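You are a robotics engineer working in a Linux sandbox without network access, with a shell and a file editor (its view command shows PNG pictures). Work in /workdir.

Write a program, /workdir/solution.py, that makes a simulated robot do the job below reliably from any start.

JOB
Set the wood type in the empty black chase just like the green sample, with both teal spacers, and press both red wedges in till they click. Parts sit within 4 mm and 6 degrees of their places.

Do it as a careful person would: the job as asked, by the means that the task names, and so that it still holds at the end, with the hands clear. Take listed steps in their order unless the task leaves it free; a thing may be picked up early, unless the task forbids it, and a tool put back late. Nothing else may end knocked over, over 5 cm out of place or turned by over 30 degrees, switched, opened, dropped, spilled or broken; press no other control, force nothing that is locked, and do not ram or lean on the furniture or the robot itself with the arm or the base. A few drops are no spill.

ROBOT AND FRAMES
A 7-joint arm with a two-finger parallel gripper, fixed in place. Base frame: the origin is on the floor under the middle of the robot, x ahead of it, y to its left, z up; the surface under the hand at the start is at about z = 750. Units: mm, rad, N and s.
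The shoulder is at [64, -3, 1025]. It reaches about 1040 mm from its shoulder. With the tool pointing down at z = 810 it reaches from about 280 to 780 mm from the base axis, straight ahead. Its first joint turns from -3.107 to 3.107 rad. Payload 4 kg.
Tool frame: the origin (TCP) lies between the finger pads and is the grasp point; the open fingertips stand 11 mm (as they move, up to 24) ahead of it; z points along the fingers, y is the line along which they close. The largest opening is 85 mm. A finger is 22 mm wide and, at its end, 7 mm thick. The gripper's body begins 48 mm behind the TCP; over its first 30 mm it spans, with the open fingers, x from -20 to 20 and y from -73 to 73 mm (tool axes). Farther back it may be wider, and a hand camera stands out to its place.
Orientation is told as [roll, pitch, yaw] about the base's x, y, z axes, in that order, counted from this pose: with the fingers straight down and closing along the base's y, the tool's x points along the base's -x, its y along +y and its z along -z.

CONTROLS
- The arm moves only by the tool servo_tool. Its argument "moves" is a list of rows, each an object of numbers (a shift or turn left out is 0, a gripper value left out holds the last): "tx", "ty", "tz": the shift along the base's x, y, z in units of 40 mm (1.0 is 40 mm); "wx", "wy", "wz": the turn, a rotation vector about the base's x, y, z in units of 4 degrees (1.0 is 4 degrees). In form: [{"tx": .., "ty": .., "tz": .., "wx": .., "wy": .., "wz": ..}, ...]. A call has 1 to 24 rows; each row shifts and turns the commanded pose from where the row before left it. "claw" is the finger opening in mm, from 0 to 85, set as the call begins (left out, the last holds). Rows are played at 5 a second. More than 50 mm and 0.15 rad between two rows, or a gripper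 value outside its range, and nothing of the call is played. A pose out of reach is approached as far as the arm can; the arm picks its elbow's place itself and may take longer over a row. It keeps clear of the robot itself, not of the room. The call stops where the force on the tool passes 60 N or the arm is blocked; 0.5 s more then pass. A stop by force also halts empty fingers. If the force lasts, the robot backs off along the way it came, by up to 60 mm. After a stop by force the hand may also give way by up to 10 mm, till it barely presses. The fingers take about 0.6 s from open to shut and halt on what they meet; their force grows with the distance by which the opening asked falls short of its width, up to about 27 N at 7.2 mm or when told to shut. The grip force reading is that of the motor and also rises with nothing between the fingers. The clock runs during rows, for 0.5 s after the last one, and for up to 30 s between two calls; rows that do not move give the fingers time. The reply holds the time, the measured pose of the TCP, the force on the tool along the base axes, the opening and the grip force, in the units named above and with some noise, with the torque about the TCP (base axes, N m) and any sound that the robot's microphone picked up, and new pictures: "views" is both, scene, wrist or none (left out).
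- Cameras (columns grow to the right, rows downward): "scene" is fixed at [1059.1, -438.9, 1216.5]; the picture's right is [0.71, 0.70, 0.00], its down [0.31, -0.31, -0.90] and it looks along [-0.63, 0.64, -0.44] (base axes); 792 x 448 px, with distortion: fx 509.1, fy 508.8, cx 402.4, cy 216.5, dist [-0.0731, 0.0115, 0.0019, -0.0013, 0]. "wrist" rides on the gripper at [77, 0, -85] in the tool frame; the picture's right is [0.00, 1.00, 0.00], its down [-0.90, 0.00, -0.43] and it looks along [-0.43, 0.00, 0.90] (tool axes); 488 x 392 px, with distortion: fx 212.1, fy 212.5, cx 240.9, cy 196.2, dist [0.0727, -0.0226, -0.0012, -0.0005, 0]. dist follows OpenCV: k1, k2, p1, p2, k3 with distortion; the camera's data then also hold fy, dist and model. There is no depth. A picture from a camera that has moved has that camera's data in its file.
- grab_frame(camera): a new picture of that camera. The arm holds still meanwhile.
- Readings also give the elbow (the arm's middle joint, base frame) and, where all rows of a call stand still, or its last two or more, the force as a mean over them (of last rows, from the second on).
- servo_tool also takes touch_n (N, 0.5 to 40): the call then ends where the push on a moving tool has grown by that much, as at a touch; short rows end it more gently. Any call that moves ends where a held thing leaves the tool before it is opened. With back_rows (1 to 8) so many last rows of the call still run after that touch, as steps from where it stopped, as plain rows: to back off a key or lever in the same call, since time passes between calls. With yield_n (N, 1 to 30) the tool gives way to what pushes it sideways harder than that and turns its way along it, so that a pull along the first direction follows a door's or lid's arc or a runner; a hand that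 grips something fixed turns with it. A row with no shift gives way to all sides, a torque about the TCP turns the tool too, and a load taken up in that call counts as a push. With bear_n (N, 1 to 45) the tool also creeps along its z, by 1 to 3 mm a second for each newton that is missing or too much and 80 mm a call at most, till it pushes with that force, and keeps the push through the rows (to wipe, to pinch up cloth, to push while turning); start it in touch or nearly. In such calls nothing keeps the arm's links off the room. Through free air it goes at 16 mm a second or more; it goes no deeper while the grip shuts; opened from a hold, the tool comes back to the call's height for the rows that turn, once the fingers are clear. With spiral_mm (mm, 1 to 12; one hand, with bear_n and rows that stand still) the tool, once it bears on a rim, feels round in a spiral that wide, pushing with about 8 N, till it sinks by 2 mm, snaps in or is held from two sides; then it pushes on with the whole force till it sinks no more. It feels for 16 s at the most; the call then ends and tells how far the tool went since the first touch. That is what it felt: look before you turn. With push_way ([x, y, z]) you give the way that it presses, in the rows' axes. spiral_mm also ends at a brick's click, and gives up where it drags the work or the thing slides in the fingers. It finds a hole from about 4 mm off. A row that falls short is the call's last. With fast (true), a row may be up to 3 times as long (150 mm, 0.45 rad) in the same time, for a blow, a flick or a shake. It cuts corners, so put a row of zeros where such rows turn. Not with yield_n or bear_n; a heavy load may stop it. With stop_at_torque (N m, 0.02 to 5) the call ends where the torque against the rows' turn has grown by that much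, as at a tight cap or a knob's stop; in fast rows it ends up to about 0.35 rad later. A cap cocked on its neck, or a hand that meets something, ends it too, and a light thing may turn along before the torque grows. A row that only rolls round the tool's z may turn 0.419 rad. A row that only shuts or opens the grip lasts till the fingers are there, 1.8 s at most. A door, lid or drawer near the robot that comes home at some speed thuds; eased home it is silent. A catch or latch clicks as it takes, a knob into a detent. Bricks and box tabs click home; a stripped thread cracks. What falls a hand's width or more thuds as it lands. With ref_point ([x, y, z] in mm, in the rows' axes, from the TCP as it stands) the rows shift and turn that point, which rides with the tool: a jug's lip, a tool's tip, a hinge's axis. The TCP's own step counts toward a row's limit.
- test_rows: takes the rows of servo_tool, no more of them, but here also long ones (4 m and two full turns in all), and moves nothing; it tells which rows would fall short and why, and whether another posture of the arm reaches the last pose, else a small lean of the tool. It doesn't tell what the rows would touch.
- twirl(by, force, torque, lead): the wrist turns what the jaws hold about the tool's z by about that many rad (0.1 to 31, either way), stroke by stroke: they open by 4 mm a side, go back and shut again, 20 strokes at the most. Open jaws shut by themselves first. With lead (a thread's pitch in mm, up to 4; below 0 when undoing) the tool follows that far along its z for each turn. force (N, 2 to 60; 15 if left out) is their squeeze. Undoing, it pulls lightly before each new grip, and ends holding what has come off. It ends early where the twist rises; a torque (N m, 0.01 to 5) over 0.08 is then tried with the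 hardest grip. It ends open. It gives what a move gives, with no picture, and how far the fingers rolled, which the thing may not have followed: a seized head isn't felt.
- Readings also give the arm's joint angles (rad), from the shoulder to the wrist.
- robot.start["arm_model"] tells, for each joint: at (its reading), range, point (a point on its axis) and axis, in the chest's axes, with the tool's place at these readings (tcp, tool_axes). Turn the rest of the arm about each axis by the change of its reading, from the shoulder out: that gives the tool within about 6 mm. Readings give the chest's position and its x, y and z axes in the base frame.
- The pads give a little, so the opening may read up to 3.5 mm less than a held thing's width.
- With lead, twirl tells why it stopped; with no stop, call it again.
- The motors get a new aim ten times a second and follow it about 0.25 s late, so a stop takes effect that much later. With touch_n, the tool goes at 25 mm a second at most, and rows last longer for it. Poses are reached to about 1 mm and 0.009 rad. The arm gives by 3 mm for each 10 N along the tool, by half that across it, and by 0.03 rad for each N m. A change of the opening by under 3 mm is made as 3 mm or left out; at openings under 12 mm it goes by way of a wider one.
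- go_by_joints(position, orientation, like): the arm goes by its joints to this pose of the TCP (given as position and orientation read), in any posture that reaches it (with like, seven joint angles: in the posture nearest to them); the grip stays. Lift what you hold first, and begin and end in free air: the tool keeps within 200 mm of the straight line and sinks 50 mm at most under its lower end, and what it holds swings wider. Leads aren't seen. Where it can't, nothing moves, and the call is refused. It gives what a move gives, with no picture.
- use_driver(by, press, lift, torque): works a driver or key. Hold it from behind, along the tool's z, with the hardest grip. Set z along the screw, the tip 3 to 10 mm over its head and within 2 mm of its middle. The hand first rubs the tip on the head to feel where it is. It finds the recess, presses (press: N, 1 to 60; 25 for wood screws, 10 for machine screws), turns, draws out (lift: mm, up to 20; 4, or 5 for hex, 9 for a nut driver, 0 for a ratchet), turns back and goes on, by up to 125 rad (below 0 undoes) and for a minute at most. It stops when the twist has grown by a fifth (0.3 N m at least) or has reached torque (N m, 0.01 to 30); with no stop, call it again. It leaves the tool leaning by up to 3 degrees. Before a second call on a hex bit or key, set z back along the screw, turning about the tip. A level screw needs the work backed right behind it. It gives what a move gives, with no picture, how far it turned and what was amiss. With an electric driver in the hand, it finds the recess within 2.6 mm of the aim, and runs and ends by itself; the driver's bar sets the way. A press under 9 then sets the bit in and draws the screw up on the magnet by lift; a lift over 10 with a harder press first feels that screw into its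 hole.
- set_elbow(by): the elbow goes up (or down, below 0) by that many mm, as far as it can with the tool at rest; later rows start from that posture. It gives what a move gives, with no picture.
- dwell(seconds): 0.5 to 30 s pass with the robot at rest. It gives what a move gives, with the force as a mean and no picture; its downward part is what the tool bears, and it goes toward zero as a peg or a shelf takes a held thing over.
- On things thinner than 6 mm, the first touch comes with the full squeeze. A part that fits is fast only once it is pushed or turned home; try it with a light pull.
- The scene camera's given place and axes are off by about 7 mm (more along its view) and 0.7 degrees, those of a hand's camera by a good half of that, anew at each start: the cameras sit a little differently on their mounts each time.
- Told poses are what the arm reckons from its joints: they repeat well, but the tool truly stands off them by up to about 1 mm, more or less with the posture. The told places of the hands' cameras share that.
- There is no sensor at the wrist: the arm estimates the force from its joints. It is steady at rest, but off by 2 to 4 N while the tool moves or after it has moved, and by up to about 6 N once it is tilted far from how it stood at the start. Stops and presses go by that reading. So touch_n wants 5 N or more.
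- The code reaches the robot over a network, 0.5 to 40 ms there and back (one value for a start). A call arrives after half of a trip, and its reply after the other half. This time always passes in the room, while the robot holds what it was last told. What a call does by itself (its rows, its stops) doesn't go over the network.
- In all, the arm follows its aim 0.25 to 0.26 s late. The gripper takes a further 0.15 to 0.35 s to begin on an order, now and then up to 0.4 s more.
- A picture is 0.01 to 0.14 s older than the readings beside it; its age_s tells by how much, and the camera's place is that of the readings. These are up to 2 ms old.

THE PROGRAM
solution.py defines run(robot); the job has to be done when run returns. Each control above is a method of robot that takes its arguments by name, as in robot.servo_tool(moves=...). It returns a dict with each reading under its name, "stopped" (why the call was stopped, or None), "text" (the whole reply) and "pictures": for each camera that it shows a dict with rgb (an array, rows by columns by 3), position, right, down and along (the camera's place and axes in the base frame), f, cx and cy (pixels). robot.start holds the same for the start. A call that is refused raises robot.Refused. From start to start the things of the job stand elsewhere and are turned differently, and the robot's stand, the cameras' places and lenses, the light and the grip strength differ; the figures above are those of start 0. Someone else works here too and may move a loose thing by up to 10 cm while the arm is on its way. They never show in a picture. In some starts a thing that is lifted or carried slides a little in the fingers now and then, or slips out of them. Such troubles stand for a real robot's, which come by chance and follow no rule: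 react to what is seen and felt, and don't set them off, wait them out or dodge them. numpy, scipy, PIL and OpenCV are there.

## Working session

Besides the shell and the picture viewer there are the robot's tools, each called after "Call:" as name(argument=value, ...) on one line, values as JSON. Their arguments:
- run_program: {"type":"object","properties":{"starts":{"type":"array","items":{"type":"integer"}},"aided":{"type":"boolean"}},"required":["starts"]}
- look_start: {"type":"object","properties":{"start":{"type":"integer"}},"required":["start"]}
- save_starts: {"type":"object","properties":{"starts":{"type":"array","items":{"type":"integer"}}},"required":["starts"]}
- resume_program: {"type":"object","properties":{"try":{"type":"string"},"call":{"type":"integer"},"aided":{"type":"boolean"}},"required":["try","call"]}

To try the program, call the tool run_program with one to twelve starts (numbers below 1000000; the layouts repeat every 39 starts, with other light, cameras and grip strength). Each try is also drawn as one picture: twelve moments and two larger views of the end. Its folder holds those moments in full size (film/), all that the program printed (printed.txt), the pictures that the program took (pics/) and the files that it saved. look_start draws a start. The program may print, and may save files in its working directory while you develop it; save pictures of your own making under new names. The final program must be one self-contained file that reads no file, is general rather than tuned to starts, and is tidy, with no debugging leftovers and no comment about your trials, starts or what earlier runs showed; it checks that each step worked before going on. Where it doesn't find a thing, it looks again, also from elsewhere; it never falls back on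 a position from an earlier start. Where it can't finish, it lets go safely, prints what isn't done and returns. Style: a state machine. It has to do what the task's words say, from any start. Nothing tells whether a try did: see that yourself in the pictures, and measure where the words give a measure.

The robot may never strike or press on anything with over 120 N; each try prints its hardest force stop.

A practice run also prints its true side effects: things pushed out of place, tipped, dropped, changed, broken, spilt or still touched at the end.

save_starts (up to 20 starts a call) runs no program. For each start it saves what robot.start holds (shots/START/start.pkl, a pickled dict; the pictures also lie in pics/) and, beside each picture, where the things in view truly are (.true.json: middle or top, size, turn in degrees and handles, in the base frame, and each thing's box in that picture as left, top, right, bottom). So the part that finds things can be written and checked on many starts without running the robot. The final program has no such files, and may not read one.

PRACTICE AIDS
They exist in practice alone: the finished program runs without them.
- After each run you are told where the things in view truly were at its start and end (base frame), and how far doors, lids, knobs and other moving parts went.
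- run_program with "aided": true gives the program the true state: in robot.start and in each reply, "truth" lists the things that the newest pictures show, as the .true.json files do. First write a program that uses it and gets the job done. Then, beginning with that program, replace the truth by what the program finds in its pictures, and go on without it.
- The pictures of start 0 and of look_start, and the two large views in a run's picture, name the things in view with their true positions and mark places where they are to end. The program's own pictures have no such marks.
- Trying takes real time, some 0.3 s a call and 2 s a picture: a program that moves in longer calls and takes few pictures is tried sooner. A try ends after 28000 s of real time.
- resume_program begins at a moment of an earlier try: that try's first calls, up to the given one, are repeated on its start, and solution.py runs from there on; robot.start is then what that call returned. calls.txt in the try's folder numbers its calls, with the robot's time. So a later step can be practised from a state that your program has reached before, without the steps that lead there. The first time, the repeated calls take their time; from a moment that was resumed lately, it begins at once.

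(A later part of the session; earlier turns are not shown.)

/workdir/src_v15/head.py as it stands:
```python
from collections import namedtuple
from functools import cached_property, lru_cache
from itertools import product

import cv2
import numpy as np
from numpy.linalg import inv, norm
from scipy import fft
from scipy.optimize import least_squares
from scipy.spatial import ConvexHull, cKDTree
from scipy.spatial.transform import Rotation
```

```bash
cd /workdir && cat mk.sh && wc -l src/*.py && cat src/head.py src/z_dbg.py src/a_geom.py src/b_model.py
```

```text
#!/bin/bash
cd /workdir; ./build.sh solution.py head z_dbg a_geom b_model c_view d_things e_arm f_find g_plan h_eyes i_job && python -c "import solution"
  165 src/a_geom.py
   46 src/b_model.py
  196 src/c_view.py
  172 src/d_things.py
  132 src/e_arm.py
  174 src/f_find.py
  213 src/g_plan.py
  226 src/h_eyes.py
   12 src/head.py
  427 src/i_job.py
   11 src/x_survey.py
   37 src/z_dbg.py
 1811 total
import copy
from collections import namedtuple
from functools import cached_property, lru_cache
from itertools import islice, product

import cv2
import numpy as np
from numpy.linalg import inv, norm
from scipy import fft
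from scipy.optimize import least_squares
from scipy.spatial import ConvexHull, cKDTree
from scipy.spatial.transform import Rotation
import pickle as _pk, time as _tm, os as _os, glob as _gl
_DBG={}
def _fmt(a):
    if isinstance(a,np.ndarray): return '['+' '.join('%.1f'%x for x in a.ravel())+']'
    if isinstance(a,(float,np.floating)): return '%.2f'%a
    return str(a)
def dbg(*a):
    with open('debug.txt','a') as f: f.write(' '.join(_fmt(x) for x in a)+'\n')
def dbg_diff(a,b):
    return untwist(inv(a)@b)*[1,1,1,57.3,57.3,57.3]
def dbg_snap(eyes,view):
    n=_DBG['n']=_DBG.get('n',0)+1
    dbg('snap',n,'cpu',_tm.process_time())
    with open('states.pkl','ab') as f: _pk.dump((n,view.told,view.gap,eyes.mount.copy(),[(t.kind,t.pose,t.seat is not None) for t in eyes.things]),f)
FORCE_P=0.0
STICK_ONLY=True
def dbg_hold(job):
    with open('holds.pkl','ab') as f: _pk.dump((_DBG['n'],job.part.kind,job.part.pose),f)
def dbg_drop(job,end):
    rng=_DBG.setdefault('rng',np.random.default_rng(int(abs(job.chase.pose[0,3])*1000)))
    done=_DBG.setdefault('dropped',[])
    if STICK_ONLY and not done:
        done.append(job.part)
        P=job.held(); mid=frame(job.part.middle); ax=P[:3,0]
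        opts=[shift(z=45)@mid@spin(*s*0.95*ax)@inv(mid)@job.arm.pose for s in (-1,1)]
        job.arm.move(shift(z=45)@job.arm.pose,min(opts,key=job.arm.strain))
        job.arm.move(shift(z=-35)@job.arm.pose)
        job.arm.set_gap(45); job.arm.rise(job.arm.pose[2,3]+50); job.arm.aim=0.0; job.arm.set_gap(0)
        raise Trouble('forced roll')
    if done.count(job.part)<1 and rng.random()<FORCE_P:
        done.append(job.part)
        rows=job.arm.rows([end],25.0)[:-2]; n=len(rows)
        k=max(0,n-2-int(rng.integers(0,4))) if rng.random()<0.75 else int(rng.integers(0,n))
        if k: job.arm.call(rows[:k])
        job.arm.call(rows[k:k+4],claw=job.arm.gap+8)
        job.arm.aim=0.0
        raise Trouble('forced drop')
# ---------------------------------------------------------------- geometry

UP = np.array([0.0, 0.0, 1.0])


def turn(vector):
    """Rotation matrix, or a stack of them, of a rotation vector."""
    return Rotation.from_rotvec(vector).as_matrix()


def turn_vector(matrix):
    return Rotation.from_matrix(matrix).as_rotvec()


def frame(position=(0, 0, 0), rotation=None):
    pose = np.eye(4)
    pose[:3, 3] = position
    if rotation is not None:
        pose[:3, :3] = rotation
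    return pose


def shift(x=0.0, y=0.0, z=0.0):
    return frame((x, y, z))


def spin(x=0.0, y=0.0, z=0.0):
    return frame(rotation=turn([x, y, z]))


def twist(vector):
    """Pose, or a stack of poses, of [shift, rotation vector]."""
    vector = np.asarray(vector, float)
    pose = np.zeros(vector.shape[:-1] + (4, 4))
    pose[..., :3, :3] = turn(vector[..., 3:])
    pose[..., :3, 3] = vector[..., :3]
    pose[..., 3, 3] = 1
    return pose


def untwist(pose):
    return np.r_[pose[:3, 3], turn_vector(pose[:3, :3])]


def carry(pose, points):
    """Points of a frame as seen from its parent; pose may be a stack."""
    return points @ np.swapaxes(pose[..., :3, :3], -1, -2) + (
        pose[..., None, :3, 3] if pose.ndim > 2 else pose[:3, 3])


def unit(vectors):
    return vectors / np.maximum(norm(vectors, axis=-1, keepdims=True), 1e-9)


def wrap(angle):
    return (angle + np.pi) % (2 * np.pi) - np.pi


def heading(pose):
    return np.arctan2(pose[1, 0], pose[0, 0])


def nearest_axis(vector):
    """The signed coordinate axis that lies nearest to a vector."""
    return np.sign(vector) * (np.arange(3) == np.abs(vector).argmax())


def turn_onto(a, b):
    """The shortest turn, as a vector, that takes one unit vector onto another."""
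    return unit(np.cross(a, b)) * np.arccos(np.clip(a @ b, -1, 1))


def grid(*axes):
    return np.stack(np.meshgrid(*axes, indexing="ij"), -1).reshape(-1, len(axes))


def span(half, step):
    count = int(round(half / step))
    return np.arange(-count, count + 1) * step


class Solid:
    """A convex prism: an outline in two axes, drawn out along the third."""

    def __init__(self, outline, low, high, axis=2):
        outline = np.array(outline, float)
        near, far = (np.insert(outline, axis, end, axis=1) for end in (low, high))
        self.corners = np.vstack([near, far])
        self.lines = loop(near) + loop(far) + list(zip(near, far))
        self.planes = np.unique(ConvexHull(self.corners).equations.round(6), axis=0)

    def depth(self, points):
        """How far the points lie inside; below zero outside."""
        return -(points @ self.planes[:, :3].T + self.planes[:, 3]).max(-1)

    def skin(self, step):
        """Yield the normal of each face that is square to an axis, with points on that face."""
        low, high = self.corners.min(0), self.corners.max(0)
        for axis, (sign, end) in product(range(3), ((-1, low), (1, high))):
            axes = [np.linspace(a + 1.5, b - 1.5, int((b - a) / step) + 2)
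                    for a, b in zip(low, high)]
            axes[axis] = [end[axis]]
            points = grid(*axes)
            yield sign * np.eye(3)[axis], points[self.depth(points) > -1.0]

    def crossing(self, points, ways, margin):
        """After how many ways from each point its line enters and leaves the widened solid."""
        start = points @ self.planes[:, :3].T + self.planes[:, 3] - margin
        rate = ways @ self.planes[:, :3].T
        rate[np.abs(rate) < 1e-9] = 1e-9
        cross = -start / rate
        return np.where(rate < 0, cross, -np.inf).max(-1), np.where(rate > 0, cross, np.inf).min(-1)

    def hides(self, points, eye, margin):
        enter, leave = self.crossing(points, eye - points, margin)
        return np.maximum(enter, 0) < np.minimum(leave, 1)


def loop(points):
    return list(zip(points, np.roll(points, -1, 0)))


def box(x0, x1, y0, y1, z0, z1):
    return Solid([(x0, y0), (x1, y0), (x1, y1), (x0, y1)], z0, z1)


def level(outline, z):
    return loop(np.insert(np.array(outline, float), 2, z, axis=1))


def sample_lines(lines, step):
    """Points along the lines, with each one's direction and its line's number."""
    points, ways, numbers = [], [], []
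    for number, (a, b) in enumerate(lines):
        count = max(1, int(round(norm(b - a) / step)))
        points += [a + (b - a) * (k + 0.5) / count for k in range(count)]
        ways += [unit(b - a)] * count
        numbers += [number] * count
    return np.array(points), np.array(ways), np.array(numbers)


class Shape:
    """A rigid thing: its solids, the bulk to keep clear of, and the edges and paints that show.

    A swatch is the name of a paint, a face's normal and points of that paint on the face.
    """

    def __init__(self, solids, lines, step, swatches, bulk=None, inked=0):
        self.solids, self.bulk, self.swatches = solids, bulk or solids, swatches
        self.paint = swatches[0][0]
        self.points, self.ways, self.numbers = sample_lines(lines, step)
        self.inked = self.numbers < inked
        self.corners = np.vstack([solid.corners for solid in self.bulk])
        self.size = np.ptp(self.corners, axis=0)
        self.middle = (self.corners.max(0) + self.corners.min(0)) / 2
        self.radius = norm(self.size) / 2

    def outline(self, pose):
        return carry(pose, self.corners)

    def edges(self, pose, eye):
        """The edge points in the base frame; ink runs down the sides that face the eye."""
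        outward = np.cross(self.ways, UP)
        facing = ((carry(inv(pose), eye) - self.points) * outward).sum(1) > 0
        return carry(pose, self.points - np.outer(self.inked & facing, 2.2 * UP))
# ---------------------------------------------------------------- the hand

DOWN = np.diag([-1.0, 1.0, -1.0, 1.0])      # the tool's axes with the fingers straight down
ROW_UNITS = np.array([40.0] * 3 + [np.radians(4)] * 3)
LATTICE = turn([0, 0, np.pi / 4])           # the arm stands at whole millimetres along these axes
CAMERA = frame((77, 0, -85), Rotation.from_matrix(np.array(
    [[0, 1, 0], [-0.903, 0, -0.43], [-0.43, 0, 0.903]]).T).as_matrix())
NUDGE_SIZES = np.array([0.1] * 3 + [0.001] * 3)
NUDGES = twist(np.diag(NUDGE_SIZES))


def fingertip(gap):
    """How far the fingertips stand ahead of the TCP at an opening."""
    return 11 + 55.4 * (np.sqrt(1 - (gap / 114.3 - 0.085) ** 2) - 0.752)


@lru_cache(maxsize=None)
def _finger_solids(gap):
    half, tip = gap / 2, fingertip(gap)
    solids = [box(-20, 20, -44, 44, -105, -48)]
    for side in (-1, 1):
        solids += [
            box(-11, 11, side * half, side * (half + 7), tip - 38, tip),
            box(-8, 8, side * (half + 7), side * (half + 13), tip - 38, tip - 6),
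            Solid([(side * y, z) for y, z in ((half + 1, tip - 42), (half + 12, tip - 37), (half + 33, tip - 43),
                                             (0.15 * gap + 64, tip - 108), (5, -80))], -20, 20, axis=0)]
    return solids


def finger_solids(gap):
    return _finger_solids(round(gap))


HAND_BULK = [box(-20, 20, -44, 44, -105, -48), box(-57, -20, -17, 17, -121, -83),
             Solid([(53, -103), (91, -85), (101, -108), (63, -126)], -22, 22, axis=1),
             box(-48, 83, -48, 48, -200, -140)]


@lru_cache(maxsize=None)
def hand_points(gap):
    """Points on the hand, and how high above the table each has to stay."""
    fingers, bulk = (np.vstack([np.vstack([sample_lines(solid.lines, step)[0], solid.corners])
                                for solid in solids])
                     for solids, step in ((finger_solids(gap)[1:], 3.5), (HAND_BULK, 8.0)))
    points = np.vstack([fingers, bulk])
    return points, np.interp(fingertip(gap) - points[:, 2], [12, 60], [1.0, 22.0])
```

```bash
cd /workdir && cat src/c_view.py src/d_things.py src/e_arm.py
```

```text
# ---------------------------------------------------------------- pictures

class View:
    """One picture of the hand camera, with the pose it was taken from."""

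    def __init__(self, picture, gap, mount):
        self.image = np.asarray(picture["rgb"], np.float32)
        axes = np.array([picture["right"], picture["down"], picture["along"]], float).T
        self.told = frame(picture["position"], Rotation.from_matrix(axes).as_matrix())
        self.tool = self.told @ inv(CAMERA)
        self.focal = np.array([picture["f"], picture.get("fy", picture["f"])], float)
        self.centre = np.array([picture["cx"], picture["cy"]], float)
        self.dist = np.array(picture.get("dist", [0] * 5), float)
        self.gap = gap
        self.mount = mount

    @property
    def pose(self):
        return self.told @ self.mount

    @property
    def eye(self):
        return self.pose[:3, 3]

    def project(self, points):
        local = carry(inv(self.pose), points)
        flat = local[..., :2] / np.maximum(local[..., 2:], 1.0)
        x, y = flat[..., 0].clip(-1.8, 1.8), flat[..., 1].clip(-1.5, 1.5)
        k1, k2, p1, p2, k3 = self.dist
        r2 = np.minimum(x * x + y * y, 2.6)
        gain = 1 + r2 * (k1 + r2 * (k2 + r2 * k3))
        return np.stack([x * gain + 2 * p1 * x * y + p2 * (r2 + 2 * x * x),
                         y * gain + p1 * (r2 + 2 * y * y) + 2 * p2 * x * y],
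                        -1) * self.focal + self.centre

    def pixels(self, spots, source=None, mode=cv2.INTER_CUBIC):
        spots = spots.astype(np.float32)
        return cv2.remap(self.image if source is None else source, spots[..., 0], spots[..., 1],
                         mode, borderMode=cv2.BORDER_REPLICATE)

    def colours(self, points):
        """The picture's colours at the points, as an image of one row."""
        return self.pixels(self.project(points)[None], mode=cv2.INTER_LINEAR)

    @cached_property
    def clear(self):
        """Mask of the pixels that the hand leaves free."""
        mask = np.zeros(self.image.shape[:2], np.uint8)
        mask[3:-3, 3:-3] = 1
        for solid in finger_solids(self.gap):
            points = sample_lines(solid.lines, 6.0)[0]
            points = carry(self.tool, np.vstack([points, solid.corners]))
            spots = self.project(points[carry(inv(self.pose), points)[:, 2] > 15])
            cv2.fillConvexPoly(mask, cv2.convexHull(spots.round().astype(np.int32)), 0)
        return cv2.erode(mask, np.ones((5, 5)))

    def without(self, bodies):
        """This view with the edges of the (shape, pose)s left out of its clear part."""
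        view = copy.copy(self)
        view.clear = self.clear.copy()
        for shape, pose in bodies:
            points = shape.edges(pose, self.eye)
            seen = self.sees(points, [(shape, pose)])
            spots, normals = self.normals(points[seen], shape.ways[seen] @ pose[:3, :3].T)
            shown = np.abs((self.look_up(self.slopes, spots) * normals).sum(1)) > 0.4
            for spot in np.rint(spots[shown]).astype(int).tolist():
                cv2.circle(view.clear, spot, 2, 0, -1)
        view.slopes = self.slopes * view.clear[..., None]
        return view

    def look_up(self, table, spots):
        columns = np.rint(spots[..., 0]).astype(int).clip(0, table.shape[1] - 1)
        rows = np.rint(spots[..., 1]).astype(int).clip(0, table.shape[0] - 1)
        return table[rows, columns]

    def sees(self, points, blockers=()):
        """Which points are in the picture, hidden neither by the hand nor by (shape, pose)s."""
        spots = self.project(points)
        height, width = self.image.shape[:2]
        seen = ((spots > 4) & (spots < [width - 5, height - 5])).all(-1)
        groups = [(finger_solids(self.gap), self.tool, 1.2)]
        groups += [(shape.solids, pose, -0.05) for shape, pose in blockers]
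        for solids, pose, margin in groups:
            back = inv(pose)
            local, eye = carry(back, points), carry(back, self.eye)
            for solid in solids:
                seen[seen] = ~solid.hides(local[seen], eye, margin)
        return seen

    @cached_property
    def slopes(self):
        """Direction of the colour edges, of length 1 where they are strong."""
        smooth = cv2.GaussianBlur(self.image, (0, 0), 0.9)
        dx, dy = (cv2.Sobel(smooth, -1, *order) / 8 for order in ((1, 0), (0, 1)))
        xx, xy, yy = (dx * dx).sum(2), (dx * dy).sum(2), (dy * dy).sum(2)
        angle = 0.5 * np.arctan2(2 * xy, xx - yy)
        power = np.hypot(2 * xy, xx - yy)
        strength = power / (power + 36) * self.clear
        return np.dstack([np.cos(angle), np.sin(angle)]) * strength[..., None]

    @lru_cache(maxsize=4)
    def flat(self, x, y, height, half, step):
        """The picture laid on a level plane: the cells, their colours, and their edges.

        An edge is given as a vector at twice its normal's angle, of length 1 where it is strong.
        """
        axis = span(half, step)
        cells = grid(x + axis, y + axis, [height]).reshape(len(axis), len(axis), 3)
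        spots = self.project(cells)
        blur = 0.3 + 0.3 * step * self.focal[0] / (self.eye[2] - height)
        colours = self.pixels(spots, cv2.GaussianBlur(self.image, (0, 0), blur))
        dy, dx = (cv2.Sobel(np.log(colours.clip(0) + 30), -1, *order) / 8 for order in ((1, 0), (0, 1)))
        field = np.dstack([(dx * dx - dy * dy).sum(2), 2 * (dx * dy).sum(2)])
        field *= (self.look_up(self.clear, spots) / (norm(field, axis=2) + 0.008))[..., None]
        return cells, colours, cv2.GaussianBlur(field, (0, 0), 0.5)

    def normals(self, points, ways):
        spots = self.project(points)
        along = unit(self.project(points + 0.5 * ways) - spots)
        return spots, along[..., ::-1] * [1, -1]

    def edges_near(self, spots, normals, reach):
        """Offset of the nearest strong edge along each normal, and its contrast."""
        steps = span(reach + 1, 0.5)
        line = spots[:, None] + steps[:, None] * normals[:, None]
        along = (normals[:, ::-1] * [1, -1])[:, None]
        profile = sum(self.pixels(line + k * along) for k in (-1, 0, 1)) / 3
        slope = norm(profile[:, 2:] - profile[:, :-2], axis=2)
        left, mid, right = slope[:, :-2], slope[:, 1:-1], slope[:, 2:]
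        worth = np.where((mid >= left) & (mid > right), np.sqrt(mid), 0)
        worth = worth * np.exp(-0.5 * (steps[2:-2] / reach) ** 2)
        best = np.arange(len(spots)), worth.argmax(1)
        bend = np.minimum(left[best] - 2 * mid[best] + right[best], -1e-6)
        offset = steps[2:-2][best[1]] + 0.25 * (left[best] - right[best]) / bend
        found = worth[best] > 0
        return np.where(found, offset, 0), np.where(found, mid[best], 0)


Fit = namedtuple("Fit", "pose support count spread")


def edge_matches(view, shape, pose, blockers, reach):
    """The shape's visible edge points, matched to the edges of the picture."""
    points = shape.edges(pose, view.eye)
    chosen = np.flatnonzero(view.sees(points, [(shape, pose), *blockers]))
    if len(chosen) < 4:
        return None
    spots, normals = view.normals(points[chosen], shape.ways[chosen] @ pose[:3, :3].T)
    offset, contrast = view.edges_near(spots, normals, reach)
    weight = (contrast ** 2 / (contrast ** 2 + 12 ** 2)) * (contrast > 4)
    a, b = cKDTree(spots).query_pairs(4.0, output_type="ndarray").T
    apart = np.abs(((spots[a] - spots[b]) * normals[a]).sum(1))
    crowded = ((shape.numbers[chosen[a]] != shape.numbers[chosen[b]]) & (apart > 0.6)
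               & (apart < 2.6) & (np.abs((normals[a] * normals[b]).sum(1)) > 0.97))
    weight[np.r_[a[crowded], b[crowded]]] *= 0.15
    return points[chosen], normals, offset, weight


def fit(shape, pose, views, doubt, blockers=(), reaches=(3, 2, 1.5, 1.2), anchor=None, axes=None):
    """Move a shape till its edges lie on those in the pictures.

    doubt holds six standard deviations (shifts, turns) about the anchor pose, along the axes
    of the frame `axes`: by default the base's axes at the shape's middle.
    """
    anchor = pose if anchor is None else anchor
    axes = frame(carry(anchor, shape.middle)) if axes is None else axes
    back = inv(axes)
    prior = np.diag(1 / np.array(doubt, float) ** 2)
    for reach in reaches:
        rows, gaps, weights = [np.zeros((0, 6))], [np.zeros(0)], [np.zeros(0)]
        for view in views:
            matches = edge_matches(view, shape, pose, blockers, reach)
            if matches is not None:
                points, normals, offset, weight = matches
                moved = view.project(carry(axes @ NUDGES @ back, points)) - view.project(points)
                rows.append((moved * normals).sum(2).T / NUDGE_SIZES)
                gaps.append(offset)
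                weights.append(weight)
        rows, gaps, weights = np.vstack(rows), np.concatenate(gaps), np.concatenate(weights)
        drift = untwist(back @ pose @ inv(anchor) @ axes)
        step = np.zeros(6)
        for softness in (0.6, 0.4, 0.3, 0.3):
            trust = weights / (1 + ((gaps - rows @ step) / (softness * reach)) ** 2) ** 2 / 0.5 ** 2
            normal = rows.T @ (rows * trust[:, None]) + prior
            step = np.linalg.solve(normal, rows.T @ (trust * gaps) - prior @ drift)
        pose = axes @ twist(step) @ back @ pose
    hits = (np.abs(gaps - rows @ step) < 0.7) & (weights > 0.02)
    return Fit(pose, hits.mean() if len(hits) else 0.0, len(hits), np.sqrt(np.diag(inv(normal))))


def edge_score(view, shape, poses, seen):
    """For each of a stack of poses, how well the edge points `seen` lie on the picture's edges."""
    ways = shape.ways[seen] @ np.swapaxes(poses[:, :3, :3], 1, 2)
    spots, normals = view.normals(carry(poses, shape.points[seen]), ways)
    slopes = view.look_up(view.slopes, spots)
    return ((slopes * normals).sum(2) ** 4 / np.maximum((slopes ** 2).sum(2), 1e-3) ** 1.5).sum(1)
# ---------------------------------------------------------------- the things of the job

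TABLE = 750.0
BED, RIM = 5.0, 17.0                    # heights in the chase
END, BACK, LEDGE, FRONT = 105.3, 35.3, -25.1, -34.5
POCKETS, POCKET_HALF = (-55.0, 55.0), 20.7
BODY, FACE = 20.0, 23.0                 # heights of a letter's block and of its face
DEPTH = 42.0

# Middle and half width of each paint's hue in degrees, its least and its greatest saturation.
PAINTS = {"red": (358, 14, 0.3, 1), "teal": (179, 23, 0.25, 1), "green": (145, 27, 0.2, 1),
          "wood": (40, 24, 0.17, 1), "ink": (0, 180, 0, 0.5), "iron": (0, 180, 0, 0.45),
          "steel": (0, 180, 0, 0.35), "table": (27, 22, 0.12, 1)}

# Width of each letter's block and the outlines of its mirrored face.
GLYPHS = {
    "S": (23.8, "-.5,18.4 -6,17 -8.4,13.7 -9.4,9.3 -4.9,8.3 -3.4,11.8 .1,13 3,11.7 3.8,7.8 1.9,4.8 "
                "-5.9,1.8 -9,-1.3 -10.3,-7.3 -9,-13.8 -5.2,-17.4 -.4,-18.3 4.4,-17.4 8,-14.1 "
                "9.8,-8.5 5.2,-7.2 3.4,-11.3 -.9,-12.6 -4.4,-11.3 -5.5,-7.3 -3.4,-3.7 5,-.5 "
                "7.9,2.8 8.8,8.1 7.9,13.7 4.7,17.2"),
    "N": (30.3, "13.2,18 5.7,18 -7.4,-8.9 -7.4,18 -13.2,18 -13.2,-18 -5.7,-18 7.4,8.9 7.4,-18 "
                "13.2,-18"),
    "E": (20.9, "-8.1,18 -8.1,12.1 4,12.1 4,3.2 -7.2,3.2 -7.2,-2.7 4,-2.7 4,-12.1 -8.6,-12.1 "
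                "-8.6,-18 8.5,-18 8.5,18"),
    "D": (27.8, "12,18.1 1.5,18.2 -4.4,16.9 -8.9,12.9 -11.2,6.9 -11.8,0 -11,-6.9 -8.7,-12.6 "
                "-4.5,-17 1.4,-18 12,-18; 6.3,-12.1 1.5,-12.2 -2.8,-10.6 -5.1,-6.3 -6.1,0 "
                "-5.4,6.5 -2.9,10.7 1.7,12.2 6.3,12.3"),
    "R": (25.9, "11.1,18 -1.8,18 -6.4,16.6 -9.2,12.6 -9.8,6.5 -8.5,.6 -4.7,-3.2 -10.8,-18 -5,-18 "
                ".4,-4.5 6.1,-4.5 6.1,-18 11.1,-18; 6.1,1.7 -1.2,1.6 -3.7,3 -4.8,6.8 -3.9,10.7 "
                "-.9,12.1 6.1,12.2"),
    "A": (32.0, "3.7,18 -3.7,18 -14.1,-18 -8,-18 -5.3,-9 5.3,-9 8,-18 14.1,-18; "
                "0,10.6 4.1,-3.1 -4.1,-3.1"),
    "G": (29.0, "-1,18.5 -6.9,16.6 -10.5,13.2 -12.2,8.8 -7.3,6.8 -5.1,10.7 -.8,12.2 3.6,11.1 "
                "6.1,6.8 7.1,0 6.1,-7.2 3.4,-11.1 -1.4,-12.5 -7.5,-10.2 -7.5,-4.6 -1.4,-4.6 -1.4,1 "
                "-12.7,1 -12.7,-12.5 -7.3,-17 -.3,-18.5 6.1,-16.8 10.8,-11.4 12.4,-3.6 12.5,3.7 "
                "10.3,11.9 5.8,17"),
}


def glyph_outlines(letter):
    return [np.array([pair.split(",") for pair in text.split()], float)
            for text in GLYPHS[letter][1].split(";")]


def letter_shape(letter):
    half = GLYPHS[letter][0] / 2
    body = box(-half, half, -DEPTH / 2, DEPTH / 2, 0, BODY)
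    face = [line for outline in glyph_outlines(letter) for line in level(outline, FACE)]
    spots = grid(span(half - 1.5, 1.0), span(DEPTH / 2 - 1.5, 1.0))
    outline, *holes = (points.astype(np.float32) for points in glyph_outlines(letter))
    inside = np.array([min([cv2.pointPolygonTest(outline, tuple(spot), True)]
                           + [-cv2.pointPolygonTest(hole, tuple(spot), True) for hole in holes])
                       for spot in spots])
    swatches = [("ink", UP, np.insert(spots[inside > 1.2], 2, FACE, axis=1)),
                ("wood", UP, np.insert(spots[inside < -2.0], 2, BODY + 1, axis=1))]
    swatches += [("wood", normal, points) for normal, points in body.skin(3.0) if normal[2] < 1]
    relief = box(1.5 - half, half - 1.5, -18.5, 18.5, BODY, FACE)
    return Shape([body], face + body.lines, 1.5, swatches, [body, relief], inked=len(face))


def spacer_shape(length, width, step):
    body = box(-length / 2, length / 2, -width / 2, width / 2, 0, BODY)
    return Shape([body], body.lines, step, [("teal", *face) for face in body.skin(4.0)])


def wedge_shape():
    """A wedge standing on its thin edge."""
    body = Solid([(-3.7, 0), (3.7, 0), (5.75, 10), (5.75, 22.8), (-5.75, 22.8), (-5.75, 10)],
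                 -19.87, 19.87, axis=0)
    lines = [(a, b) for a, b in body.lines if not a[2] == b[2] == 10 or a[0] == b[0]]
    return Shape([body], lines, 1.2, [("red", *face) for face in body.skin(3.0)])


def chase_shape(filled):
    """The empty chase or the filled sample, with x along it and the wedge pockets towards -y."""
    far, side = 121.1, 51.0
    a, b = POCKETS[1] - POCKET_HALF, POCKETS[1] + POCKET_HALF
    right = [(END, BACK), (END, LEDGE), (b, LEDGE), (b, FRONT), (a, FRONT), (a, LEDGE)]
    inner = right + [(-x, y) for x, y in reversed(right)]
    rails = [(-far, far, BACK, side), (-far, far, -side, FRONT), (-a, a, -side, LEDGE),
             (END, far, -side, side), (-far, -END, -side, side),
             (b, far, -side, LEDGE), (-far, -b, -side, LEDGE)]
    outer = [(-far, -side), (far, -side), (far, side), (-far, side)]
    solids, lines = [box(*rail, 0, RIM - 0.2) for rail in rails], level(outer, RIM - 0.2)
    tops = np.vstack([grid(span(110, 5), [-43], [RIM]), grid([-113, 113], span(40, 5), [RIM])])
    if filled:
        lines += level([(-END, LEDGE), (END, LEDGE), (END, BACK), (-END, BACK)], RIM - 0.2)[1::2]
        swatches = [("green", UP, tops), ("teal", UP, grid(span(95, 5), [-14.2], [BED + BODY])),
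                    ("red", UP, grid(np.r_[-66:-43:4, 44:67:4], [-29, -27], [28]))]
        return Shape(solids + [box(-55, 55, BACK, side, RIM, 53)], lines, 3.0, swatches,
                     [box(-far, far, -side, side, 0, 32), box(-60, 60, 20, side + 15, 0, 58)])
    return Shape(solids, lines + level(inner, RIM - 0.2) + level(inner, BED + 0.3), 3.0,
                 [("iron", UP, tops), ("steel", UP, grid(span(90, 10), span(15, 7), [BED]))])


SHAPES = {letter: letter_shape(letter) for letter in GLYPHS}
SHAPES.update(block=spacer_shape(17.7, DEPTH, 1.5), stick=spacer_shape(208.8, 13.8, 2.5),
              wedge=wedge_shape(), chase=chase_shape(False), sample=chase_shape(True))


def resting(shape, up):
    """Pose of a shape that lies on the plane z = 0, over the origin, with this axis of its own up."""
    pose = frame(rotation=turn(turn_onto(up, UP) if up[2] > -0.5 else [np.pi, 0, 0]))
    pose = pose @ frame(-shape.middle)
    return shift(z=-shape.outline(pose)[:, 2].min()) @ pose


def up_axis(pose):
    return nearest_axis(pose[2, :3])


def tilt(pose):
    return np.arccos(min(np.abs(pose[2, :3]).max(), 1))


def levelled(shape, pose, floor):
    """The nearest pose in which the shape lies flat on the floor."""
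    middle = frame(carry(pose, shape.middle))
    pose = middle @ spin(*turn_onto(pose[:3, :3] @ up_axis(pose), UP)) @ inv(middle) @ pose
    return shift(z=floor - shape.outline(pose)[:, 2].min()) @ pose


def about_middle(shape, pose, axis):
    """The pose turned by 180 degrees about one of the shape's own axes through its middle."""
    return pose @ frame(shape.middle) @ spin(*np.pi * axis) @ frame(-shape.middle)


class Thing:
    """A thing on the table, and what is known of it."""

    def __init__(self, kind):
        self.kind, self.shape = kind, SHAPES[kind]
        self.spacer = self.shape.paint == "teal"
        self.pose = None        # where it was last seen
        self.up = np.eye(3)[1 if kind == "wedge" else 2]    # which of its axes points up
        self.goal = None        # where it is to end, in the chase's frame
        self.seat = None        # where it sits in the chase, once it is set
        self.tries = self.presses = 0

    @property
    def middle(self):
        return carry(self.pose, self.shape.middle)

    @property
    def top(self):
        return self.shape.outline(self.pose)[:, 2].max()

    @property
    def body(self):
        return self.shape, self.pose

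    @property
    def faces(self):
        """The axes that may point up after a fall, without those that look alike."""
        x, y, z = np.eye(3)
        return {"stick": [z, y], "block": [z, x, y], "wedge": [y, z, -z, x]}.get(
            self.kind, [z, x, -x, y, -y, -z])

    def flips(self, up):
        """How many quarter turns set the thing upright when this axis of it points up."""
        if up[2] > 0 or (self.spacer and up[2]):
            return 0
        return 2 if up[2] or (self.kind == "stick" and up[1]) else 1

    def alike(self, pose):
        """The upright poses that cannot be told from this one."""
        both_ways = self.kind in ("N", "block", "stick", "wedge")
        return [pose, pose @ spin(z=np.pi)] if both_ways else [pose]

    def covers(self, point, margin):
        return (np.abs(carry(inv(self.pose), point) - self.shape.middle)
                < self.shape.size / 2 + margin).all()
# ---------------------------------------------------------------- the arm

class Trouble(Exception):
    """A step did not go as planned."""


class Arm:
    """Moves the tool through poses, and keeps the latest readings."""

    def __init__(self, robot):
        self.robot = robot
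        self.read(robot.start)
        self.aim = self.gap
        model = robot.start["arm_model"]
        joints = np.array(model["point"], float)
        self.shoulder = (np.r_[joints[0, :2], joints[1, 2]] @ np.array(robot.start["chest axes"])
                         + robot.start["chest position"])
        self.upper, self.fore = norm(joints[3] - joints[1]), norm(joints[5] - joints[3])
        self.hand = norm(model["tcp"] - joints[5])

    def read(self, reply):
        rotation = Rotation.from_euler("xyz", reply["orientation"]).as_matrix()
        self.pose = frame(reply["position"], rotation) @ DOWN
        self.gap = reply["finger_gap"]
        self.force = np.array(reply.get("mean force", reply["contact_force"]), float)
        self.joints = np.array(reply["joint angles"])
        self.stopped = reply["stopped"]
        self.clicked = any(word in str(reply.get("heard")) for word in ("snap", "click"))
        if self.stopped or reply.get('heard'): dbg('REPLY', self.stopped, reply.get('heard'), 't', reply['time'], self.pose[:3, 3], self.gap)  #DBG

    @property
    def holding(self):
        return self.aim == 0 and self.gap > 3

    def azimuth(self, point):
        return np.arctan2(point[1] - self.shoulder[1], point[0] - self.shoulder[0])

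    def compose(self, position, lean, roll):
        """Tool pose; at a roll of zero the camera is on the side away from the robot."""
        yaw = self.azimuth(position) + roll - np.pi
        return frame(position, turn(lean) @ turn([0, 0, yaw])) @ DOWN

    def decompose(self, pose):
        """Position, lean and roll of a tool pose."""
        lean = turn_onto(-UP, pose[:3, 2])
        yaw = heading(spin(*-lean) @ pose @ DOWN)
        return pose[:3, 3], lean, wrap(yaw - self.azimuth(pose[:3, 3]) + np.pi)

    def strain(self, pose):
        """Zero for an easy pose, up to 1 near the arm's limits, and more beyond them."""
        wrist = pose[:3, 3] - self.hand * pose[:3, 2] - self.shoulder
        distance, ahead = norm(wrist), unit(wrist)
        cosine = min((self.upper ** 2 + distance ** 2 - self.fore ** 2)
                     / (2 * self.upper * distance), 1)
        side = unit(np.cross(UP, ahead))
        elbow = self.upper * (cosine * ahead + np.sqrt(1 - cosine ** 2) * np.cross(ahead, side))
        forearm = unit(wrist - elbow)
        hinge = unit(np.cross(forearm, pose[:3, 2]))
        bend, swing, roll = np.arccos(np.clip(
            [forearm @ pose[:3, 2], side @ hinge, -hinge @ pose[:3, 1]], -1, 1))
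        roll = max(roll, abs(self.decompose(pose)[2]))
        return max(0, 1 - (self.upper + self.fore - 7 - distance) / 25, (300 - distance) / 40,
                   (bend - 1.7) / 0.25, (0.45 - bend) / 0.25, (swing - 1.1) / 0.4,
                   (roll - 2.3) / 0.5)

    def raised(self, pose, height):
        """The pose at this height of the TCP or above, drawn in where that is beyond reach."""
        pose = shift(z=max(0, height - pose[2, 3])) @ pose
        wrist = pose[:3, 3] - self.hand * pose[:3, 2] - self.shoulder
        spare = np.sqrt((self.upper + self.fore - 6) ** 2 - wrist[2] ** 2) - norm(wrist[:2])
        return shift(*unit(wrist[:2]) * min(spare, 0)) @ pose

    def call(self, rows, **options):
        self.aim = options.get("claw", self.aim)
        for first in range(0, len(rows), 24):
            moves = [dict(zip(("tx", "ty", "tz", "wx", "wy", "wz"), (row / ROW_UNITS).tolist()))
                     for row in rows[first:first + 24]]
            self.read(self.robot.servo_tool(moves=moves, **options))
            if self.stopped:
                break

    def rows(self, targets, step):
        """Rows through the targets, each moved to the nearest place where the arm can stand."""
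        rows, last = [], self.pose
        for target in targets:
            steps = np.rint(LATTICE.T @ (target[:3, 3] - self.pose[:3, 3]))
            target = frame(self.pose[:3, 3] + LATTICE @ steps, target[:3, :3])
            ends = self.decompose(last), self.decompose(target)
            way, lean, roll = (norm(b - a) for a, b in zip(*ends))
            line = np.linspace(last[:2, 3], target[:2, 3]) - self.shoulder[:2]
            swing = way / norm(line, axis=1).min()
            count = int(max(way / step, (lean + roll + swing) / min(0.13, step / 80))) + 1
            for part in np.arange(1, count + 1) / count:
                pose = self.compose(*(a + (b - a) * part for a, b in zip(*ends)))
                rows.append(np.r_[pose[:3, 3] - last[:3, 3],
                                  turn_vector(pose[:3, :3] @ last[:3, :3].T)])
                last = pose
            rows += [np.zeros(6)] * 2
        return rows

    def move(self, *targets, step=35.0, **options):
        self.call(self.rows(targets, step), **options)
        if self.stopped or norm(self.pose[:3, 3] - targets[-1][:3, 3]) > 12:
            raise Trouble(f"the arm did not get there ({self.stopped})")

    def travel(self, target, height, **options):
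        """Go up to a height of the TCP, across, and down to the target."""
        stops = [self.raised(pose, height) for pose in (self.pose, target) if pose[2, 3] < height - 2]
        self.move(*stops, target, **options)

    def feel(self, *targets, step=4.0, push=6.0):
        """Move gently; tells whether a touch ended the move."""
        self.call(self.rows(targets, step), touch_n=push)
        touched = bool(self.stopped)
        if touched:
            self.call([np.zeros(6)])
        return touched

    def rise(self, height, step=12.0):
        """Go straight up till the TCP is at least that high."""
        if height > self.pose[2, 3] + 0.5:
            self.call(self.rows([self.raised(self.pose, height)], step))

    def set_gap(self, gap):
        self.call([np.zeros(6)] * 3, claw=float(gap))

    def lift_elbow(self):
        if abs(self.joints[2]) > 0.6:
            self.read(self.robot.set_elbow(by=200))

    def picture(self):
        return self.robot.grab_frame(camera="wrist")["pictures"]["wrist"]
```

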